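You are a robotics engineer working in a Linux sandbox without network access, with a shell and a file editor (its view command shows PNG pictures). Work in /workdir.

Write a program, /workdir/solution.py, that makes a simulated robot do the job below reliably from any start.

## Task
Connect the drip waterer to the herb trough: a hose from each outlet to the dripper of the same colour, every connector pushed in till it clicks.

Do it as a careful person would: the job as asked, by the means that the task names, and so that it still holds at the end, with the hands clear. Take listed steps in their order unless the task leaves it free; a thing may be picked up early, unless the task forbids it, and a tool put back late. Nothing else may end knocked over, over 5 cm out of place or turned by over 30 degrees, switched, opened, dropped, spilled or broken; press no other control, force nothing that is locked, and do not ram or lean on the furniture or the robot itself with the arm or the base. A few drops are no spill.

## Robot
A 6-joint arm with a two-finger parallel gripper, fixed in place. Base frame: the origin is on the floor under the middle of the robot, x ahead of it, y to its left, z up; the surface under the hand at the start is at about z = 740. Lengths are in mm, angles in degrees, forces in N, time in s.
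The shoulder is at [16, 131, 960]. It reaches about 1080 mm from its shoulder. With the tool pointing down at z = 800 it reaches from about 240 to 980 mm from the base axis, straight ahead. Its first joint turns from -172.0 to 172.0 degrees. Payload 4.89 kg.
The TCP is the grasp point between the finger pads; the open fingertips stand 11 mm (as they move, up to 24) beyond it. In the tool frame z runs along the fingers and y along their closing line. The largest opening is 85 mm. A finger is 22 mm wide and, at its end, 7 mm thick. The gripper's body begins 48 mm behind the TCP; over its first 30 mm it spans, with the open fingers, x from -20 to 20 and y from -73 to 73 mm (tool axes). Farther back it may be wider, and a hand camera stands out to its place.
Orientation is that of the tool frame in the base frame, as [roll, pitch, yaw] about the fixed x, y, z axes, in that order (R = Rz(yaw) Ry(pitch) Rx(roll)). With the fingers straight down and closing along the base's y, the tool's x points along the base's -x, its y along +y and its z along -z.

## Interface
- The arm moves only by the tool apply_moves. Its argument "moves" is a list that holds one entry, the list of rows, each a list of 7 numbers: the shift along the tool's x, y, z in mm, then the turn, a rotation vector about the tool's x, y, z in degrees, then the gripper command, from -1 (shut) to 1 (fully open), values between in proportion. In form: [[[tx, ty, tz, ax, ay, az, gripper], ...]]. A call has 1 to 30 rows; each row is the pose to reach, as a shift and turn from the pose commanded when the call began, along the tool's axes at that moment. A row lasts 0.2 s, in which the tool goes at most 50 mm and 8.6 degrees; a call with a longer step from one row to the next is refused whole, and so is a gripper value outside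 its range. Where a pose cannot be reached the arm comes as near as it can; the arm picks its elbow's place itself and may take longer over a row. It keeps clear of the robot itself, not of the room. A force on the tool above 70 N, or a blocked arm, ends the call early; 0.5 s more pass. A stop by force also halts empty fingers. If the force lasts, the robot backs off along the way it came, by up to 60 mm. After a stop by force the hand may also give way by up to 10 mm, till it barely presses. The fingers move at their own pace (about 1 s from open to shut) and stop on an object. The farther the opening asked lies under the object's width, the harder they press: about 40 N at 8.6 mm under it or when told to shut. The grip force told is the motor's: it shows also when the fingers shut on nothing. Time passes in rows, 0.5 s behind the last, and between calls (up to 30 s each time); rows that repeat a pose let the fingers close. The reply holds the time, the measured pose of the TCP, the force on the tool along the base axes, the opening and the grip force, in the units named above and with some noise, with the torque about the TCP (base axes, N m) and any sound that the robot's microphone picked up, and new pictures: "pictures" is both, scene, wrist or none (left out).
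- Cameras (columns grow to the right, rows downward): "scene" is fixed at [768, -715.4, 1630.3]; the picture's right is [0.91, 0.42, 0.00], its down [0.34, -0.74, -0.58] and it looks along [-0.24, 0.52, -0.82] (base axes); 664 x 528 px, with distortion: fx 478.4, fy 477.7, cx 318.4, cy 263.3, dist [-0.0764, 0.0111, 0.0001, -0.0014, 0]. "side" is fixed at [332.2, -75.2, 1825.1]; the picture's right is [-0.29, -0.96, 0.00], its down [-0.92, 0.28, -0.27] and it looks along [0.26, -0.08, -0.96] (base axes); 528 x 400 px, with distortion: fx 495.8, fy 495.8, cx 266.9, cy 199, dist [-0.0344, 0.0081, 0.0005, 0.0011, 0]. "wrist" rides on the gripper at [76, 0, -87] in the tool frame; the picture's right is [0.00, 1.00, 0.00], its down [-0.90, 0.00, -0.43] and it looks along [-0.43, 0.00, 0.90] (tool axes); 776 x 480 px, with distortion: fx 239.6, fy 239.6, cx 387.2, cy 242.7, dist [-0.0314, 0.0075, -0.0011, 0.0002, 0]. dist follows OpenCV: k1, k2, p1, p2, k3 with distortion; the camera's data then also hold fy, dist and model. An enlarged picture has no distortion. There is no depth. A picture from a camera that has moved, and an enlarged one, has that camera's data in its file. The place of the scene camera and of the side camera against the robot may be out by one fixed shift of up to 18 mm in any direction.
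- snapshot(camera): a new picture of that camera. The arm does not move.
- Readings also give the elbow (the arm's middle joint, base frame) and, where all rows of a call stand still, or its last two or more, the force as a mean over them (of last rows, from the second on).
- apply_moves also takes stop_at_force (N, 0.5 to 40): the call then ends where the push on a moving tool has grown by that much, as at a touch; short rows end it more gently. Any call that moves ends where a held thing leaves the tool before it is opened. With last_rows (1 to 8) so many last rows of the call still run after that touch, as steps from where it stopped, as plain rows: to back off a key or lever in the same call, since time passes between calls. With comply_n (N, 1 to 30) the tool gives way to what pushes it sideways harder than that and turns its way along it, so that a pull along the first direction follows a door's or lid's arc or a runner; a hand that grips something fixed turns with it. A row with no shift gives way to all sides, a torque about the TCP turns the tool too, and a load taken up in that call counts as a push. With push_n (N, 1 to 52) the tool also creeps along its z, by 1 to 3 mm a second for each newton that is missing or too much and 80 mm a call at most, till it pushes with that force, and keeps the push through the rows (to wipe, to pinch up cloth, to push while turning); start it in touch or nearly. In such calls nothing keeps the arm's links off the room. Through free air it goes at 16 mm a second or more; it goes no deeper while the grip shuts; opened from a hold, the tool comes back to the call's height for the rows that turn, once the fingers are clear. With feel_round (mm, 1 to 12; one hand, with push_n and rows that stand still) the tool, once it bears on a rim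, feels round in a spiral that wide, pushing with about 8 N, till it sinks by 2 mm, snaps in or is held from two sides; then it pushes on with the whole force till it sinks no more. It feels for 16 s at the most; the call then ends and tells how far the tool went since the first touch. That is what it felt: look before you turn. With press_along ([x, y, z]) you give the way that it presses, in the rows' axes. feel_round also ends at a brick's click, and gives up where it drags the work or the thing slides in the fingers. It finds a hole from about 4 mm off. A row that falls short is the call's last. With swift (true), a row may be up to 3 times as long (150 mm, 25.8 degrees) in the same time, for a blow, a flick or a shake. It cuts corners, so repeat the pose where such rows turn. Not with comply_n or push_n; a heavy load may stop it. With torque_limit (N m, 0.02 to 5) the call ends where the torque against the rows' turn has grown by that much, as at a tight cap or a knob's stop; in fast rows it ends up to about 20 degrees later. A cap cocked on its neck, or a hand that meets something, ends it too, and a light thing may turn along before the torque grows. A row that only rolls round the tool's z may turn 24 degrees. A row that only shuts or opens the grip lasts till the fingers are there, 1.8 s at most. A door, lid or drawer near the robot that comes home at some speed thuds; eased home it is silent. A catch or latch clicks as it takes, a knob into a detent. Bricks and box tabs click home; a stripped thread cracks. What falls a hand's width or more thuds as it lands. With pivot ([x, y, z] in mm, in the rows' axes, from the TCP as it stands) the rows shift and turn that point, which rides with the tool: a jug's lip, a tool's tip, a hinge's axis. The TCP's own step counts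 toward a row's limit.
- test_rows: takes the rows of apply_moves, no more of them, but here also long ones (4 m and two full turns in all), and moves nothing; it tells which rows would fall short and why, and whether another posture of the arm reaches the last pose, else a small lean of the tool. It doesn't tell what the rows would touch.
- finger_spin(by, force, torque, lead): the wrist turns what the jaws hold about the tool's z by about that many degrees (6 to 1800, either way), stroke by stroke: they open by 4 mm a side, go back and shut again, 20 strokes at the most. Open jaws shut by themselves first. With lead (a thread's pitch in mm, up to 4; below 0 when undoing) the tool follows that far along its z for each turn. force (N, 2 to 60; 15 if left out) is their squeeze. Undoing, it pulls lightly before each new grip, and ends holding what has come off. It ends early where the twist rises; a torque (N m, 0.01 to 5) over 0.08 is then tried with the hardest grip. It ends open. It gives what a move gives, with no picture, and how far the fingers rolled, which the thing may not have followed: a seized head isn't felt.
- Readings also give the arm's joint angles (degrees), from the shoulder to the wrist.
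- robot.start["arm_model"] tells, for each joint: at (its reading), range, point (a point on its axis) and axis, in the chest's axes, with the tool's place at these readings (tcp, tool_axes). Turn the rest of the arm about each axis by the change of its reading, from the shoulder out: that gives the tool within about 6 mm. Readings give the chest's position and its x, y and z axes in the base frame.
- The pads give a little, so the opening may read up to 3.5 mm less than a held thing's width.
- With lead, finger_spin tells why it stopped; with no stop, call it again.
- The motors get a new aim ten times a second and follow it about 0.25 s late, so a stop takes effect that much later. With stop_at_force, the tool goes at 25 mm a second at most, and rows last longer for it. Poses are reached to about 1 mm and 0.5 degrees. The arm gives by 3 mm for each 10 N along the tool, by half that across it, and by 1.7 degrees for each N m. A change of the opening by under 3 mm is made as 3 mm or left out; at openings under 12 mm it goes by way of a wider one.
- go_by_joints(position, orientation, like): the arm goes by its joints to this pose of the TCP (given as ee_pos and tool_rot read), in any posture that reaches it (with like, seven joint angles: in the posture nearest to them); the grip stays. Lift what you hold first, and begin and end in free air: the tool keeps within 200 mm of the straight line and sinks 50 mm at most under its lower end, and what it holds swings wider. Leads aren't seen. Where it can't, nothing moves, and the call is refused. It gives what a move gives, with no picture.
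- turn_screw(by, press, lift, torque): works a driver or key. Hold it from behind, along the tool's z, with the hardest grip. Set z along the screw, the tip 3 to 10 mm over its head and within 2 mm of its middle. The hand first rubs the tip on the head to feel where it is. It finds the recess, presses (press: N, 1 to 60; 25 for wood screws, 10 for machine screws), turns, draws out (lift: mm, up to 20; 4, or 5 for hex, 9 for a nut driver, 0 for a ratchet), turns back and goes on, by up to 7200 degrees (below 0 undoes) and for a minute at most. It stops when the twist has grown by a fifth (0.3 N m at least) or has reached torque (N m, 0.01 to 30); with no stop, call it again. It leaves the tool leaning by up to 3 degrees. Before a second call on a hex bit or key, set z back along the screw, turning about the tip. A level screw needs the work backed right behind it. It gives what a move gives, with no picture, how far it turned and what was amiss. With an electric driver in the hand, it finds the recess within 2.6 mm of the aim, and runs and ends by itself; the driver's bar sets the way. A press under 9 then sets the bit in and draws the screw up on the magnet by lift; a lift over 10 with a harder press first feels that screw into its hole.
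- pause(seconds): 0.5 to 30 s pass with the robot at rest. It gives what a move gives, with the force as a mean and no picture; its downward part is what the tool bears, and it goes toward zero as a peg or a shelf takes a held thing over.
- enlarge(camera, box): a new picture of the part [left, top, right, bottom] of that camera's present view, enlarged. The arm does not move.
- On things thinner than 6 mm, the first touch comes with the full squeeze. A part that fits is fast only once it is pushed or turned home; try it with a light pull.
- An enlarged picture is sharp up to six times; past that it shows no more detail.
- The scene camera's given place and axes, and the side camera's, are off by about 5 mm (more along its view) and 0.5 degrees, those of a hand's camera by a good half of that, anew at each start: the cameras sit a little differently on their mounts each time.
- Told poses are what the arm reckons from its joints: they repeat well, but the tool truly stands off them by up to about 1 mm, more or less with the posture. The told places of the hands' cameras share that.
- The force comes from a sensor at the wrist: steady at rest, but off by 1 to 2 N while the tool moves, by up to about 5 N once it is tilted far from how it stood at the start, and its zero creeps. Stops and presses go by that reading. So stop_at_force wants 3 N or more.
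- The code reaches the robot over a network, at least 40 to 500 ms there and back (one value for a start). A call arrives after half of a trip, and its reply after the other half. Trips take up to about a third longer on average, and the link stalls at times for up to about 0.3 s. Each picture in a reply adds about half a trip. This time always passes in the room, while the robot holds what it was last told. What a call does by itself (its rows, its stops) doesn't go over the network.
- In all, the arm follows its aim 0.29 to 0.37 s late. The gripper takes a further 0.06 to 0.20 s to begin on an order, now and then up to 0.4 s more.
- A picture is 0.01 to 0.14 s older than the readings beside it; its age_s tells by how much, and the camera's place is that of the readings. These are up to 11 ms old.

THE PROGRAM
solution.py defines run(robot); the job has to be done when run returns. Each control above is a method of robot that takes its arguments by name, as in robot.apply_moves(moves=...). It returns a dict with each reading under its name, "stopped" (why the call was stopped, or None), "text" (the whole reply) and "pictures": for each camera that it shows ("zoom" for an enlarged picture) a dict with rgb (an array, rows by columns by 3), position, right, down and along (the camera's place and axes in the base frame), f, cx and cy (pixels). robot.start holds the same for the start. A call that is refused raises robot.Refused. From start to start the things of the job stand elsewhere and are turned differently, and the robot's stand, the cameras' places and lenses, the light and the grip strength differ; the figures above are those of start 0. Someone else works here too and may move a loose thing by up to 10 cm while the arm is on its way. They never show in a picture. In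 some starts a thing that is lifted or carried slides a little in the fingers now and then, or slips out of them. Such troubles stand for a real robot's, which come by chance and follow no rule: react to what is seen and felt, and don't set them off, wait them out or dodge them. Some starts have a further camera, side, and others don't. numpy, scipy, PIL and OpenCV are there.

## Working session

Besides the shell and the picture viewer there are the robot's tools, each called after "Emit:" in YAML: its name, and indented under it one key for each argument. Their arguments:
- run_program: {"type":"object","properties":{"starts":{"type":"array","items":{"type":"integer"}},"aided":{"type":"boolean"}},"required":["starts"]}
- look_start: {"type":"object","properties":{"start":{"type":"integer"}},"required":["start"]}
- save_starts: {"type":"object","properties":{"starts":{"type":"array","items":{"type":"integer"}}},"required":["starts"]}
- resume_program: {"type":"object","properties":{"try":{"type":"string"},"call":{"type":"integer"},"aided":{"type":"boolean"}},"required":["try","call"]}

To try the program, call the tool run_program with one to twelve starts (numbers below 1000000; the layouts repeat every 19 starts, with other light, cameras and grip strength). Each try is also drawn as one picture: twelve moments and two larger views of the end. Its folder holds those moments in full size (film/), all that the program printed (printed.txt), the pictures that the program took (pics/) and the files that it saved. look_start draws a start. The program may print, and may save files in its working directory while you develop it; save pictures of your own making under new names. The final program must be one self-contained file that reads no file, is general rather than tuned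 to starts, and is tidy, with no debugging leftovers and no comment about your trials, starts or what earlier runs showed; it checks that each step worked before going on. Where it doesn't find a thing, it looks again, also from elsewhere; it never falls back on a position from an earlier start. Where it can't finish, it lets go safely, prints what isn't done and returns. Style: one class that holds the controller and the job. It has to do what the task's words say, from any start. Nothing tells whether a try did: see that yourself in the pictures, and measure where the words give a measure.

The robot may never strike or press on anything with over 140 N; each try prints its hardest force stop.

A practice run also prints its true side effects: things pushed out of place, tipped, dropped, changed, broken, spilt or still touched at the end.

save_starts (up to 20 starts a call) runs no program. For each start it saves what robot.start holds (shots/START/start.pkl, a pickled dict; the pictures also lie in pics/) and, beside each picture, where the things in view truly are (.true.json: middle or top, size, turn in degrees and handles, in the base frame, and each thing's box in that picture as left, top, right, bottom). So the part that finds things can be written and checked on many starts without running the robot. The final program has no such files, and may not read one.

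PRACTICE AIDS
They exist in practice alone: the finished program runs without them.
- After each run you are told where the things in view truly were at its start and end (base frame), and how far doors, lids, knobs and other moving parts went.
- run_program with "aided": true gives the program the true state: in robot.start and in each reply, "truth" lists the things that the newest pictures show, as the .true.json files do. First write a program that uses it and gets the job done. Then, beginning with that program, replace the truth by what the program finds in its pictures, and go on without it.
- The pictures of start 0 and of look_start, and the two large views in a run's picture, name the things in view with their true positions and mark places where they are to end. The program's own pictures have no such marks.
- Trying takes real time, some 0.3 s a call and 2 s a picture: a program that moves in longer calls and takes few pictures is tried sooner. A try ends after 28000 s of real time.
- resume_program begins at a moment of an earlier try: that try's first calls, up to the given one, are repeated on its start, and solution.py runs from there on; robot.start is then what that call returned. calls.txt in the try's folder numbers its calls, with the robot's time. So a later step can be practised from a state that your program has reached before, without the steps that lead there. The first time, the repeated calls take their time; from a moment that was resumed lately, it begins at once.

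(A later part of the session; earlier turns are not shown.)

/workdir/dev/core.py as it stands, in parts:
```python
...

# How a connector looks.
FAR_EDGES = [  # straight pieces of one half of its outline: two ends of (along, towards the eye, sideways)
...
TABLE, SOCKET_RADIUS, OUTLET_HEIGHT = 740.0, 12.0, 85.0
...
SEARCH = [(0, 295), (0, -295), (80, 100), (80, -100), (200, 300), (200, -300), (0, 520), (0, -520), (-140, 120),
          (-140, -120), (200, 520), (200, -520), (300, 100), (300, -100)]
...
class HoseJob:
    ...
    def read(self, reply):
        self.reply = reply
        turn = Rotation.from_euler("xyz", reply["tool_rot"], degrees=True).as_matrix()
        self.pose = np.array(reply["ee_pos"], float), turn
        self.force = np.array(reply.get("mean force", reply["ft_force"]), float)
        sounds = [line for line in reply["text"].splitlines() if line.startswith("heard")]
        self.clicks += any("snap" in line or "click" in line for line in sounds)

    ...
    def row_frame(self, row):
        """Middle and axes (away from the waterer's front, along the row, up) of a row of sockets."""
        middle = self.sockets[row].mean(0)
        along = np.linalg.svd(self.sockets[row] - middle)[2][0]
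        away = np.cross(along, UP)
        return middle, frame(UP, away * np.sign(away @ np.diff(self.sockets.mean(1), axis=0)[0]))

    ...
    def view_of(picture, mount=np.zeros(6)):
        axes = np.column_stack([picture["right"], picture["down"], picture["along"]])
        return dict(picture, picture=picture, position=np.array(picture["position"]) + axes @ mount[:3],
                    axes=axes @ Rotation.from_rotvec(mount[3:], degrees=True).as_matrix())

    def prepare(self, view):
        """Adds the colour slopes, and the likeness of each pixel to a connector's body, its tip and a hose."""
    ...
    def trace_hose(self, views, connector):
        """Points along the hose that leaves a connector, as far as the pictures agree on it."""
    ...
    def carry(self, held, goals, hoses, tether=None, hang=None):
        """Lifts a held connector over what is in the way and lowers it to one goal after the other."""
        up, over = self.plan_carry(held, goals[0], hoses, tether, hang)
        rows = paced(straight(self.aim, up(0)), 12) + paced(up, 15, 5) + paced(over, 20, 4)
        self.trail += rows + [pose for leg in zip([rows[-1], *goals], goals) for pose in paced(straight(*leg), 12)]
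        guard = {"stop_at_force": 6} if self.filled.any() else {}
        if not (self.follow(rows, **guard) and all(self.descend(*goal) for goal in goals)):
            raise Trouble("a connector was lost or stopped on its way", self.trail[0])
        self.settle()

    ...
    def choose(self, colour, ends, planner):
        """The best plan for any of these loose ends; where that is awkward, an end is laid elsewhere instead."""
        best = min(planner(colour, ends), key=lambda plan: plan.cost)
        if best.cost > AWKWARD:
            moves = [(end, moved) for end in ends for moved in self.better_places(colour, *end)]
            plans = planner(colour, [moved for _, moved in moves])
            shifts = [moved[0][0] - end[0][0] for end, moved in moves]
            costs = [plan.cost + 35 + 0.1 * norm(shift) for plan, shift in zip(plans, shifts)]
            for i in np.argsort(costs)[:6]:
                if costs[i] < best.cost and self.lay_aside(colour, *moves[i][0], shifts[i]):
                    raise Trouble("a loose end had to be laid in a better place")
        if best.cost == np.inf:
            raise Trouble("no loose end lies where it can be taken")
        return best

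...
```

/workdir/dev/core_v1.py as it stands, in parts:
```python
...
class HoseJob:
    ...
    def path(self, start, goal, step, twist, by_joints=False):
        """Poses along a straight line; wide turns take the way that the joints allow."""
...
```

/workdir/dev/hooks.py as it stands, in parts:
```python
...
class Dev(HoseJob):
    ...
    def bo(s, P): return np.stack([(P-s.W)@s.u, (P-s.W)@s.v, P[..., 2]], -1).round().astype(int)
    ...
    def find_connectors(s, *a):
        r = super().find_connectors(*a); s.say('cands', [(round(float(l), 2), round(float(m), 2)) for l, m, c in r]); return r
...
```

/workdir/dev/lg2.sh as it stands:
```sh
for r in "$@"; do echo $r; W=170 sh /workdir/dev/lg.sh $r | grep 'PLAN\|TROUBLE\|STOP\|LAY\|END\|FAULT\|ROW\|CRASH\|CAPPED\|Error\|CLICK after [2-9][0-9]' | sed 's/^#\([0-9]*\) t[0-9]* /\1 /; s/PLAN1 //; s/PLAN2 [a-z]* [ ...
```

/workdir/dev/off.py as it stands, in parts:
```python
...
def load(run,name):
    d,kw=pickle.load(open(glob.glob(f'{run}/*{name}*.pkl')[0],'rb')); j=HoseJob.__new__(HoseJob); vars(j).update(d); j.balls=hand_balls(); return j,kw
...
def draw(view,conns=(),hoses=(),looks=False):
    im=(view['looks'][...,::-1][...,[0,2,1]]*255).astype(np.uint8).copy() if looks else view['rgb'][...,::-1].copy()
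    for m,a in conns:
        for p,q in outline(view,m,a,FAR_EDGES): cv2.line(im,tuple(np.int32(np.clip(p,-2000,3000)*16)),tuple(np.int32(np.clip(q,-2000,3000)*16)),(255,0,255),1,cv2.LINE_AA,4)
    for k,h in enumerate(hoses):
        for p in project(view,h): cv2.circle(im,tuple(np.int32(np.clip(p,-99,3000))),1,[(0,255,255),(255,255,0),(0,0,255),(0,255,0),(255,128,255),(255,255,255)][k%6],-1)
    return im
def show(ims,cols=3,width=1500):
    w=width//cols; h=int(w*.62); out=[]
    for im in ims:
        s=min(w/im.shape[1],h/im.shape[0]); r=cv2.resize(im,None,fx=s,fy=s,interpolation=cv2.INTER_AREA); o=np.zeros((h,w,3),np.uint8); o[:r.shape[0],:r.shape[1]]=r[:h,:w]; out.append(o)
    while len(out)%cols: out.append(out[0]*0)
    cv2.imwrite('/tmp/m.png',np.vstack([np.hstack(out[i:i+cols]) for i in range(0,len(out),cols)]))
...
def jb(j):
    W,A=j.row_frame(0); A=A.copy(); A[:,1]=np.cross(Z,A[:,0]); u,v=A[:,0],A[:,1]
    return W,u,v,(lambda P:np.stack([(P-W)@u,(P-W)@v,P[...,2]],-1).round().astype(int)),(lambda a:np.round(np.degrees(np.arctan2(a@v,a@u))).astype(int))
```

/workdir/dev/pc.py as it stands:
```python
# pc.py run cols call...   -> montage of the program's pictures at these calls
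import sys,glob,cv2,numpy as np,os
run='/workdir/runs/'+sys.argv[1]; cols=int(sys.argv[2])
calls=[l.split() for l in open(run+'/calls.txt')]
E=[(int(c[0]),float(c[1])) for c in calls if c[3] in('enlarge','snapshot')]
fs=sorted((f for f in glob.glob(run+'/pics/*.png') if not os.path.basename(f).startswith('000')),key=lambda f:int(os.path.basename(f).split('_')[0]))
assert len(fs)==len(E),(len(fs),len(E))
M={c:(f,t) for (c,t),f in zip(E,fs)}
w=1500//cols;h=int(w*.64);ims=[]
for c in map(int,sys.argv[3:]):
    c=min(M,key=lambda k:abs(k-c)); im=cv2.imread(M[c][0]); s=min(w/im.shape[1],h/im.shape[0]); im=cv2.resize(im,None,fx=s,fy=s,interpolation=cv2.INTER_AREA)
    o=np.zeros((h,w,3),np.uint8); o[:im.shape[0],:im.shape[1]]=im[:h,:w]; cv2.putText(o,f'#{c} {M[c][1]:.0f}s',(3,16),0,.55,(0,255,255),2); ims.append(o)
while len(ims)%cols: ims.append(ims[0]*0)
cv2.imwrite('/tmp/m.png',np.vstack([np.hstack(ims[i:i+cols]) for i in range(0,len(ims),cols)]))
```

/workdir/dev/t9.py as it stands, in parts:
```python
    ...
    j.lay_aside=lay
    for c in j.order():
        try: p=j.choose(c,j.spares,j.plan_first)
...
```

```bash
cd /workdir; cat >> dev/off.py <<'E'
import json,os
def plain(run,j):
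    """call -> loader of the view, for runs without hooks"""
    calls=[l.split() for l in open(run+'/calls.txt')]; E=[int(c[0]) for c in calls if c[3] in('enlarge','snapshot')]
    fs=sorted((f for f in glob.glob(run+'/pics/*.png') if '/000_' not in f),key=lambda f:int(os.path.basename(f).split('_')[0]))
    def get(c):
        f=fs[E.index(c)]; d=json.load(open(f[:-3]+'json')); d['rgb']=cv2.imread(f)[...,::-1].copy(); return j.prepare(j.view_of(d,j.mount))
    return E,get
E
cat > dev/t20.py <<'E'
exec(open('/workdir/dev/off.py').read())
j,kw=load('runs/019_start108','plan1'); j.filled[:]=False; j.hoses={}; W,u,v,bo,hd=jb(j)
E,get=plain('runs/016_start108',j); print([c for c in E if c<190]); print(j.white)
P=[c for c in E if 36<=c<189]; mid,ax=j.row_frame(0); j.spares=[]; ims=[]
for k in range(len(P)//10):
    wide=[get(c) for c in P[10*k:10*k+10:2]]; close=[get(c) for c in P[10*k+1:10*k+10:2]]
    place=mid+ax@[*SEARCH[k],7-OUTLET_HEIGHT]; f=j.find_connectors(close,place,130,.62,20)
    print(k,bo(place),[(round(float(a),2),round(float(m),2),bo(c[0])[:2].tolist(),len(j.trace_hose(wide,c))) for a,m,c in f])
    if bo(place)[1]<-250 and not ims: ims=[draw(x,[c for a,m,c in f]) for x in close]+[draw(close[0],looks=True)]
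show(ims)
E
python3 dev/t20.py; grep -h 'cands\|spares' runs/019_start108/log.txt | head -4
```

```text
[4, 8, 12, 16, 20, 24, 28, 32, 36, 37, 41, 42, 46, 47, 51, 52, 56, 57, 61, 62, 66, 67, 71, 72, 76, 77, 81, 82, 86, 87, 91, 92, 96, 97, 101, 102, 106, 107, 111, 112, 116, 117, 121, 122, 126, 127, 131, 132, 136, 137, 141, 142, 146, 147, 151, 152, 156, 157, 161, 162, 166, 167, 171, 172, 176, 177, 181, 182, 189]
[254.7 245.7 228.7]
0 [  0 295 758] [(0.81, 0.91, [-28, 246], 68), (0.81, 0.86, [-28, 206], 68), (0.81, 0.85, [-28, 286], 68), (0.77, 0.87, [-28, 405], 68), (0.79, 0.85, [-28, 326], 68), (0.78, 0.83, [-28, 366], 68), (0.63, 0.53, [-4, 326], 64)]
1 [   0 -295  758] [(0.8, 0.86, [-29, -260], 67), (0.79, 0.72, [-29, -219], 67), (0.8, 0.7, [-24, -310], 67), (0.77, 0.68, [-24, -350], 67)]
2 [ 80 100 758] [(0.62, 0.98, [-28, 206], 68), (0.7, 0.86, [-24, 224], 2), (0.68, 0.55, [-32, 230], 70), (0.67, 0.52, [-23, 240], 2)]
3 [  80 -100  758] [(0.72, 0.93, [-28, -220], 68)]
4 [200 300 758] []
5 [ 200 -300  758] []
#57 t74 cands [(0.8, 0.88), (0.81, 0.85), (0.77, 0.87), (0.81, 0.8), (0.79, 0.82), (0.78, 0.82), (0.62, 0.56)]
#57 t74 spares [(-28, 206, 758, 408), (-28, 286, 758, 408), (-28, 405, 760, 408), (-28, 246, 758, 408), (-28, 366, 759, 408), (-28, 326, 759, 408)]
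#82 t116 cands [(0.79, 0.88), (0.8, 0.84), (0.8, 0.81), (0.78, 0.81)]
#82 t116 spares [(-28, 206, 758, 408), (-28, 286, 758, 408), (-28, 405, 760, 408), (-28, 246, 758, 408), (-28, 366, 759, 408), (-28, 326, 759, 408), (-29, -260, 759, 402), (-29, -309, 759, 408), (-29, -220, 759, 408), (-26, -350, 761, 402)]
```

View /tmp/m.png

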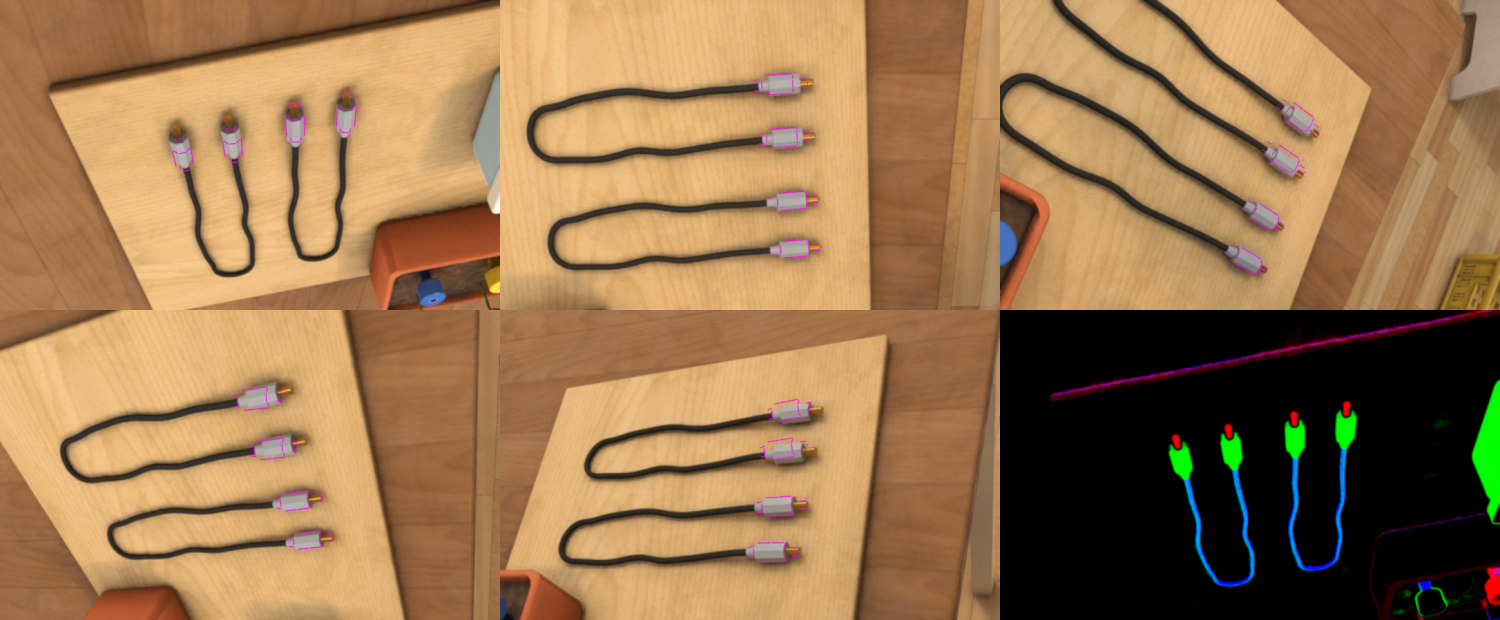

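```bash
cd /workdir; for r in runs/015_*; do echo -n "${r##*start}: "; grep -v '^ ' $r/log.txt | grep 'TROUBLE\|LAY\|FAULT drop\|PLAN\| B \|END' | awk '/FAULT drop/{print prev; on=1} on{print} /PLAN2/{ if(on>1){on=0} } on&&/TROUBLE/{on=2} {prev=$0}' | sed 's/^#\([0-9]*\) t[0-9]* /\1 /; s/TROUBLE /!/; s/a connector //; s/a loose end had to be laid in a better place/laid/; s/was lost or stopped on its way/lost/; s/ lean.*cost/ c/; s/ err.*//; s/  */ /g; s/\[ /[/g; s/PLAN//; s/from //; s/ dir.*//' | paste -sd'|' | cut -c1-900; done
```

```text
58: 360 2 blue O [178 -208 774] c 13|372 FAULT drop at [171 -217 831] 0.18|375 !lost|430 B [177 -192 772] tilt 25|430 2 blue O [177 -192 772] c 27
61: 448 1 purple O [-28 -309 757] c 56|463 FAULT drop at [-37 -235 977] 0.76|466 !lost|564 LAY [31 -283 759] -> [-24 -165 759] True [69 -304 779]|564 !laid|640 1 purple O [-23 -163 758] c 35|702 B [17 -152 774] tilt 18|702 2 purple D [17 -152 774] c 53
63: 482 2 purple D [21 -150 773] c 44|494 FAULT drop at [86 -67 1099] 0.84|497 !lost|559 B [13 -108 833] tilt 89|559 2 purple D [13 -108 833] c 49
67: 768 1 green D [-29 286 757] c 46|783 FAULT drop at [-44 286 1038] 0.66|786 !lost|840 1 green D [32 315 758] c 40|903 B [190 202 773] tilt 24|903 2 green O [190 202 773] c 20
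69: 499 2 purple D [24 -131 763] c 49|510 FAULT drop at [17 -141 867] 0.21|513 !lost|575 B [-2 -128 759] tilt 90|575 2 purple D [-2 -128 759] c 70
71: 420 1 purple O [-28 -310 758] c 47|433 FAULT drop at [-25 -311 887] 0.32|436 !lost|543 1 purple O [-15 -341 758] c 52|606 B [17 -154 774] tilt 15|606 2 purple D [17 -154 774] c 54
72: 138 2 yellow O [110 -137 774] c 8|149 FAULT drop at [104 -134 854] 0.28|152 !lost|207 B [125 -114 773] tilt 24|207 2 yellow O [125 -114 773] c 25
73: 255 2 blue O [177 -207 774] c 15|266 FAULT drop at [168 -213 874] 0.32|269 !lost|325 B [181 -191 773] tilt 25|341 LAY [181 -191 773] -> [50 -165 772] True [183 -225 840]|341 !laid|417 B [141 -192 772] tilt 34|417 2 blue O [141 -192 772] c 23
75: 597 2 red D [27 148 774] c 14|611 FAULT drop at [138 88 923] 0.90|614 !lost|669 B [20 121 770] tilt 49|685 LAY [20 121 770] -> [-24 165 768] True [37 175 819]|685 !laid|736 B [-18 153 768] tilt 50|736 2 red D [-18 153 768] c 10
76: 165 1 yellow D [-29 244 759] c 65|177 FAULT drop at [81 -5 1064] 0.90|180 !lost|309 1 yellow D [-28 -220 758] c 61|368 B [89 -147 774] tilt 15|368 2 yellow O [89 -147 774] c 6
```

```bash
cd /workdir; for s in 63 69 76; do grep -v '^ ' runs/015_start$s/log.txt | grep 'TROUBLE\|LAY\|FAULT\|PLAN\| B \|END\|STOP\|held' | awk '/FAULT drop at/{on=1} on{print}' | sed 's/^#\([0-9]*\) t[0-9]* /\1 /; s/TROUBLE /!/; s/a connector //; s/a loose end had to be laid in a better place/laid/; s/was lost or stopped on its way/lost/; s/ err.*//; s/  */ /g; s/\[ /[/g; s/PLAN//; s/from //; s/stopped in row.*//; s/held.*lean/held/; s/dtip.*met/m/' | paste -sd'|' | cut -c1-$([ $s = 76 ] && echo 900 || echo 2000); echo; done
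```

```text
494 FAULT drop at [86 -67 1099] 0.84|497 !lost|503 STOP in follow<go<recover [15 -155 798] [0. -0.8 1.1] |559 B [13 -108 833] tilt 89 dir 90|559 2 purple D [13 -108 833] lean 50 g 73 h -32 cost 49|569 held 49.9 m 0.82|574 STOP in follow<carry<carry [27 -79 1085] [0.4 -1.3 -6. ] |574 !lost|579 STOP in follow<carry<carry [15 -120 1144] [0. -0.7 0.3] |584 STOP in follow<go<recover [16 -120 859] [-2. 0.1 1.2] |640 1 purple O [-28 326 757] lean 35 g 180 h -2 land [70 -235] detour 0 cost 142|651 held 35.4 m 0.91|663 held 35.9 m 0.91|727 B [98 -138 796] tilt 6 dir -177|737 STOP in follow<go<lay_aside [124 -137 1020] [0.7 0.3 -0.7] |738 STOP in follow<go<lay_aside [124 -137 938] [0.6 -0.1 0.4] |742 LAY [98 -138 796] -> [107 72 773] True [124 -137 903]|742 !laid|745 STOP in follow<go<let_go [172 -159 1009] [0.2 -0.1 0.3] ow 5 (row 5: joint 3 at its end (1 is at the shoul|796 B [94 -140 836] tilt 2 dir -168|796 2 purple D [94 -140 836] lean 40 g -20 h -17 cost 66|805 STOP in follow<go<pinch [79 -134 863] [-1. 0.7 4.2] |805 !the fingers met something beside a hose|836 1 red O [-28 366 757] lean 35 g 180 h -2 land [86 53] detour 0 cost 86|846 held 36.1 m 1.00|858 held 39.9 m 0.86|897 B [83 58 773] tilt 17 dir -138|897 2 red D [83 58 773] lean 35 g -27 h -32 cost 7|908 held 37.2 m 0.68|914 held 41.9 m 0.73|1311 !no loose hose was found|1692 !no loose hose was found|2070 !no loose hose was found|2453 !no loose hose was found|2503 B [89 -135 834] tilt 3 dir -145|2513 STOP in follow<go<lay_aside [86 -144 939] [1.9 -0.5 -0.6] |2514 STOP in follow<go<lay_aside [86 -144 933] [2. 0. 1.6] |2518 LAY [89 -135 834] -> [32 76 773] True [86 -143 906]|2518 !laid|2594 B [126 -108 788] tilt 24 dir -82|2611 LAY [126 -108 788] -> [102 78 772] True [119 -54 919]|2611 !laid|2688 B [151 -152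 865] tilt 93 dir -136|2688 !no loose end lies where it can be taken|2714 END 7 3 cpu 458

510 FAULT drop at [17 -141 867] 0.21|513 !lost|517 STOP in follow<go<let_go [7 -174 971] [1.8 1.8 -0.6] |519 STOP in follow<go<let_go [-7 -227 944] [1.4 1.2 0.1] |521 STOP in follow<go<let_go [24 -248 920] [0.7 1.6 -0.7] |575 B [-2 -128 759] tilt 90 dir 97|575 2 purple D [-2 -128 759] lean 30 g 97 h 29 cost 70|586 held 5.0 m 0.82|599 !slipped out of the fingers|680 B [22 -84 867] tilt 49 dir -130|680 2 purple D [22 -84 867] lean 30 g -170 h 29 cost 37|687 !is no longer where it was seen|717 1 red O [-28 365 758] lean 40 g 180 h -1 land [36 156] detour 0 cost 37|726 held 40.5 m 0.86|738 held 40.7 m 0.86|778 B [30 163 774] tilt 18 dir -150|778 2 red D [30 163 774] lean 35 g -22 h -46 cost 10|788 held 36.4 m 0.68|795 held 35.2 m 0.68|836 1 green D [-28 285 758] lean 45 g 180 h -1 land [194 203] detour 0 cost 80|846 held 44.7 m 1.00|858 held 45.6 m 0.95|872 STOP in follow<go<let_go [90 141 978] [4.8 -1. -2. ] |901 B [192 201 773] tilt 19 dir -137|901 2 green O [192 201 773] lean 35 g -72 h -1 cost 20|911 held 37.5 m 0.73|919 held 37.9 m 0.73|1037 B [172 -57 828] tilt 54 dir -98|1055 LAY [172 -57 828] -> [55 -252 767] True [165 13 940]|1055 !laid|1131 B [46 -116 758] tilt 90 dir 89|1131 2 purple D [46 -116 758] lean 30 g 89 h 29 cost 100|1141 held 25.3 m 0.86|1142 STOP in follow<carry<carry [45 -134 820] [1.5 0.2 3. ] |1142 !lost|1143 STOP in follow<carry<carry [45 -134 822] [2.6 0. 2.5] |1144 STOP in follow<go<recover [45 -134 776] [2.2 -0.2 3.8] |1200 B [44 -124 760] tilt 86 dir 93|1200 2 purple D [44 -124 760] lean 30 g 93 h 29 cost 117|1211 held 20.1 m 0.77|1212 STOP in follow<carry<carry [44 -133 826] [2.3 0.3 2.5] |1212 !lost|1213 STOP in follow<carry<carry [44 -133 829] [2.2 0.4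 2.4] |1214 STOP in follow<go<recover [45 -132 780] [2. -0.3 2.9] |1270 B [44 -122 760] tilt 84 dir 93|1287 LAY [44 -122 760] -> [55 -252 759] True [41 -184 789]|1287 !laid|1313 END 9 4 cpu 365

177 FAULT drop at [81 -5 1064] 0.90|180 !lost|309 1 yellow D [-28 -220 758] lean 35 g 179 h -61 land [102 -138] detour 40 cost 61|318 held 35.4 m 1.00|327 held 35.8 m 0.91|368 B [89 -147 774] tilt 15 dir 130|368 2 yellow O [89 -147 774] lean 35 g -25 h -46 cost 6|379 held 9.9 m 0.45|384 held 36.7 m 0.73|423 1 blue D [-28 -310 758] lean 50 g 180 h -1 land [192 -205] detour 0 cost 43|432 held 50.0 m 1.00|444 held 51.5 m 0.86|485 B [182 -210 774] tilt 20 dir 136|485 2 blue O [182 -210 774] lean 35 g 47 h -16 cost 13|495 held 36.2 m 0.68|502 held 37.7 m 0.68|560 LAY [103 -63 760] -> [50 -165 760] True [91 -168 779]|560 !laid|687 1 purple O [94 -151 759] lean 50 g 95 h -1 land [30 -145] detour 0 cost 38|695 STOP in follow<go<pinch [96 -176 793] [-1. 1. 1.1] |695 !the fingers met something beside a hose|828 1 purple O [94 -151 759] lean 45 g 95 h -1 land [31 -145] detour 0 cost 57|836 STOP in 
```

```bash
cd /workdir; nproc; sed -i 's/for c in j.order():/for c in (["byprg".index(k) for k in os.environ["ORD"]] if "ORD" in os.environ else j.order()):/' dev/t9.py; for o in ybprg ypbrg; do echo $o; for l in 5 6 8 9 13; do ORD=$o OMP_NUM_THREADS=1 python3 dev/t9.py $l > /tmp/o_$o$l.txt & done; wait; cat /tmp/o_$o*.txt | sed 's/| r O.*//' | sed 's/^\(L *[0-9]*\) | y[^|]*/\1/'; done; grep -h 'PLAN2 purple' runs/01[49]*/log.txt | awk '{printf "%s ", $NF}'
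```

```text
2
ybprg
L13| b D v-221 l65 h-4 d0 (188,-206) c60 > g45 h-4 c23| p O v-311 l75 h-4 d0 (27,-146) c61 > g32 h-34 c54*
L 5| b D v-221 l65 h2 d40 (196,-223) c65* > g33 h-13 c18*| p O v-311 l75 h2 d0 (35,-143) c61* > g39 h-28 c55
L 6| b D v-221 l35 h-3 d0 (190,-205) c29 > g47 h-3 c19| p O v-311 l35 h-3 d0 (29,-145) c38 > g147 h-48 c31
L 8| b D v-221 l50 h-3 d0 (190,-205) c37 > g46 h-3 c19| p O v-311 l60 h-3 d0 (29,-145) c48 > g33 h-33 c55
L 9| b D v-221 l55 h-10 d0 (181,-209) c41* > g39 h-10 c19*| p O v-351 l60 h95 d0 (-66,-53) c124* > g-22 h-40 c33
ypbrg
L13| p O v-221 l65 h-4 d0 (27,-146) c46 > g32 h-34 c54| b D v-311 l75 h11 d40 (208,-217) c82 > g23 h-4 c20
L 5| p O v-221 l65 h-13 d0 (17,-149) c41* > g180 h-43 c40| b D v-311 l70 h17 d40 (217,-211) c78* > g29 h-13 c20
L 6| p O v-221 l35 h-18 d0 (11,-151) c25 > g132 h-48 c24*| b D v-311 l35 h-3 d0 (190,-205) c34 > g47 h-18 c19
L 8| p O v-221 l50 h-3 d0 (29,-145) c33 > g33 h-33 c55| b D v-311 l55 h-3 d0 (190,-205) c52 > g46 h-18 c20
L 9| p O v-221 l45 h-10 d0 (20,-149) c35* > g-178 h-40 c47| b D v-311 l55 h5 d40 (200,-221) c69* > g35 h-10 c18
49 50 50 57 60 51 54 47 45 76 51 59 48 47 47 
```

```bash
cd /workdir; python3 dev/pc.py 015_start69 3 560 570 583 586 1138 1141 1190 1208 1211; grep -h '^#58[0-9]\|^#59[0-9]' runs/015_start69/log.txt | cut -c1-150 | head -5;  grep -B8 ' LAY ' runs/015_start7[35]/log.txt | grep -o ' w [0-9.]*' | tr -d '\n'
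```

```text
#586 t1137 held [ 6.2 -0.3 29.1] lean 5.0 dtip [-1.1 -1.4  5.3] met 0.82 err [ 4. -1.  6.] tilt 92
#599 t1168 TROUBLE a connector slipped out of the fingers
 w 4.4 w 4.4 w 4.4 w 4.4 w 29.6 w 29.6 w 29.6 w 29.6 w 4.4 w 4.4 w 4.4 w 4.4 w 30.4 w 30.4 w 30.4 w 30.4
```

View /tmp/m.png

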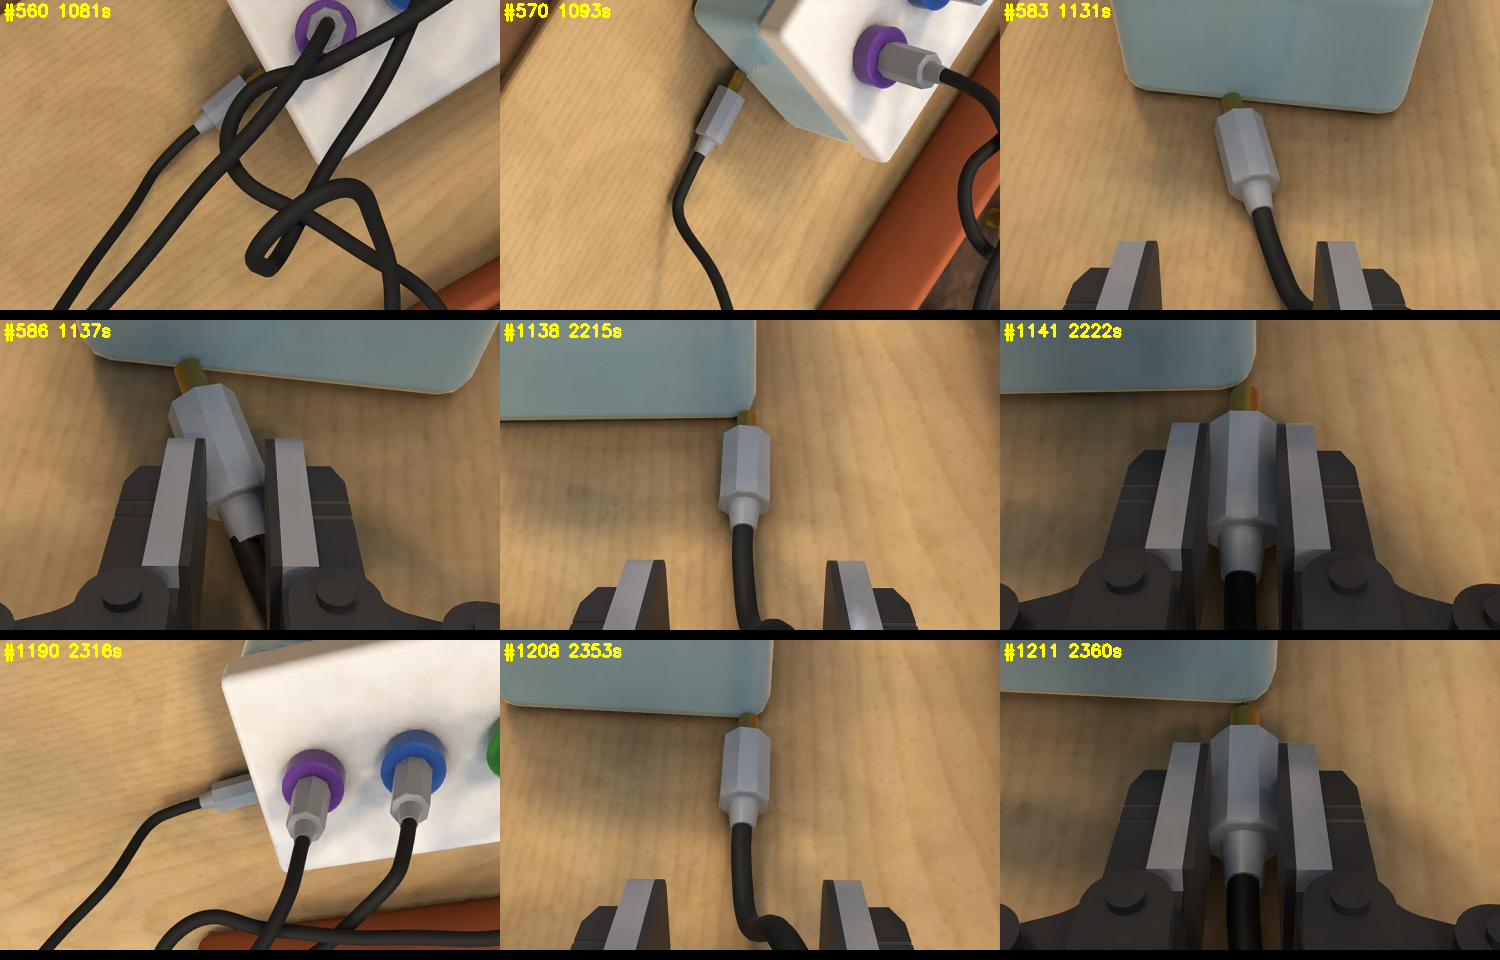

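```bash
cd /workdir; cat dev/ed.py; cat runs/01[459]*/log.txt | grep '^   #' | grep -o ' w 1[0-9]\.[0-9]' | sort | uniq -c | awk '{printf "%s:%s ", $3, $1}'; grep -A3 '^#586' runs/015_start69/log.txt | cut -c1-120;  grep -h 'PLAN2' runs/01[49]*/log.txt | awk '{printf "%s%s ", substr($4,1,1), $NF}'; echo; grep -h 'PLAN1' runs/01[49]*/log.txt | awk '{printf "%s%s ", substr($4,1,1), $NF}'
```

```text
import re
def sub(s, old, new):
    assert s.count(old) == 1, (s.count(old), old[:60]); return s.replace(old, new)
def method(s, name, new):
    m = re.search(r'    def ' + name + r'\(.*?(?=\n\n    (?:def |# ---|@)|\n\n\ndef )', s, re.S); assert m, name
    return s[:m.start()] + new.strip('\n') + s[m.end():]
def load(): return open('/workdir/dev/core.py').read()
def save(s):
    compile(s, 'core', 'exec'); open('/workdir/dev/core.py', 'w').write(s)
13.5:20 13.6:137 13.7:93 13.9:489 14.0:733 14.1:519 14.3:71 14.4:71 14.5:113 14.7:59 14.8:423 14.9:97 15.2:3 #586 t1137 held [ 6.2 -0.3 29.1] lean 5.0 dtip [-1.1 -1.4  5.3] met 0.82 err [ 4. -1.  6.] tilt 92
  .#587 t1143.6 p [567.6 -44.2 883.8] F [1.0, -0.9, 1.7] w 7.2 q [-35  22   0 106  96  61  40] 
  .#588 t1146.4 p [566.4 -37.5 933.9] F [0.5, -0.6, 1.0] w 7.2 q [-29  11   0 109 106  72  51] 
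  .#589 t1149.2 p [566.1 -30.6 985. ] F [1.1, 0.6, 1.1] w 7.2 q [-21   4   0 108 111  86  62] 
y12 b15 p49 r13 g26 y10 b36 p50 r18 g19 y19 b15 p50 r16 g30 y16 b16 p57 r13 g26 y11 b24 p60 r12 g38 y10 b16 p51 r12 g20 y7 b44 p54 r13 g23 y14 b18 p47 r22 g20 y12 b21 p45 r12 g21 y22 b18 p76 r15 g27 y13 b39 p51 r15 g28 y11 b23 p59 r15 g58 y8 b15 p48 r18 g17 y8 b13 p47 r15 g36 y9 b14 p47 r14 g20 
y57 b32 p36 r32 g33 y72 b63 p47 r37 g41 y63 b29 p34 r40 g66 y60 b48 p56 r38 g38 y62 b25 p115 r63 g34 g43 y62 b39 p45 r37 g41 y62 b41 p31 r31 g36 y69 b50 p48 r47 g47 y64 b57 p56 r34 g35 y62 b37 p117 p118 r36 g37 y69 b56 p56 r39 g45 y63 b25 p124 r66 g42 y65 b39 p37 r31 g33 y74 b48 p44 r44 g48 y67 b55 p59 r34 g36 
```

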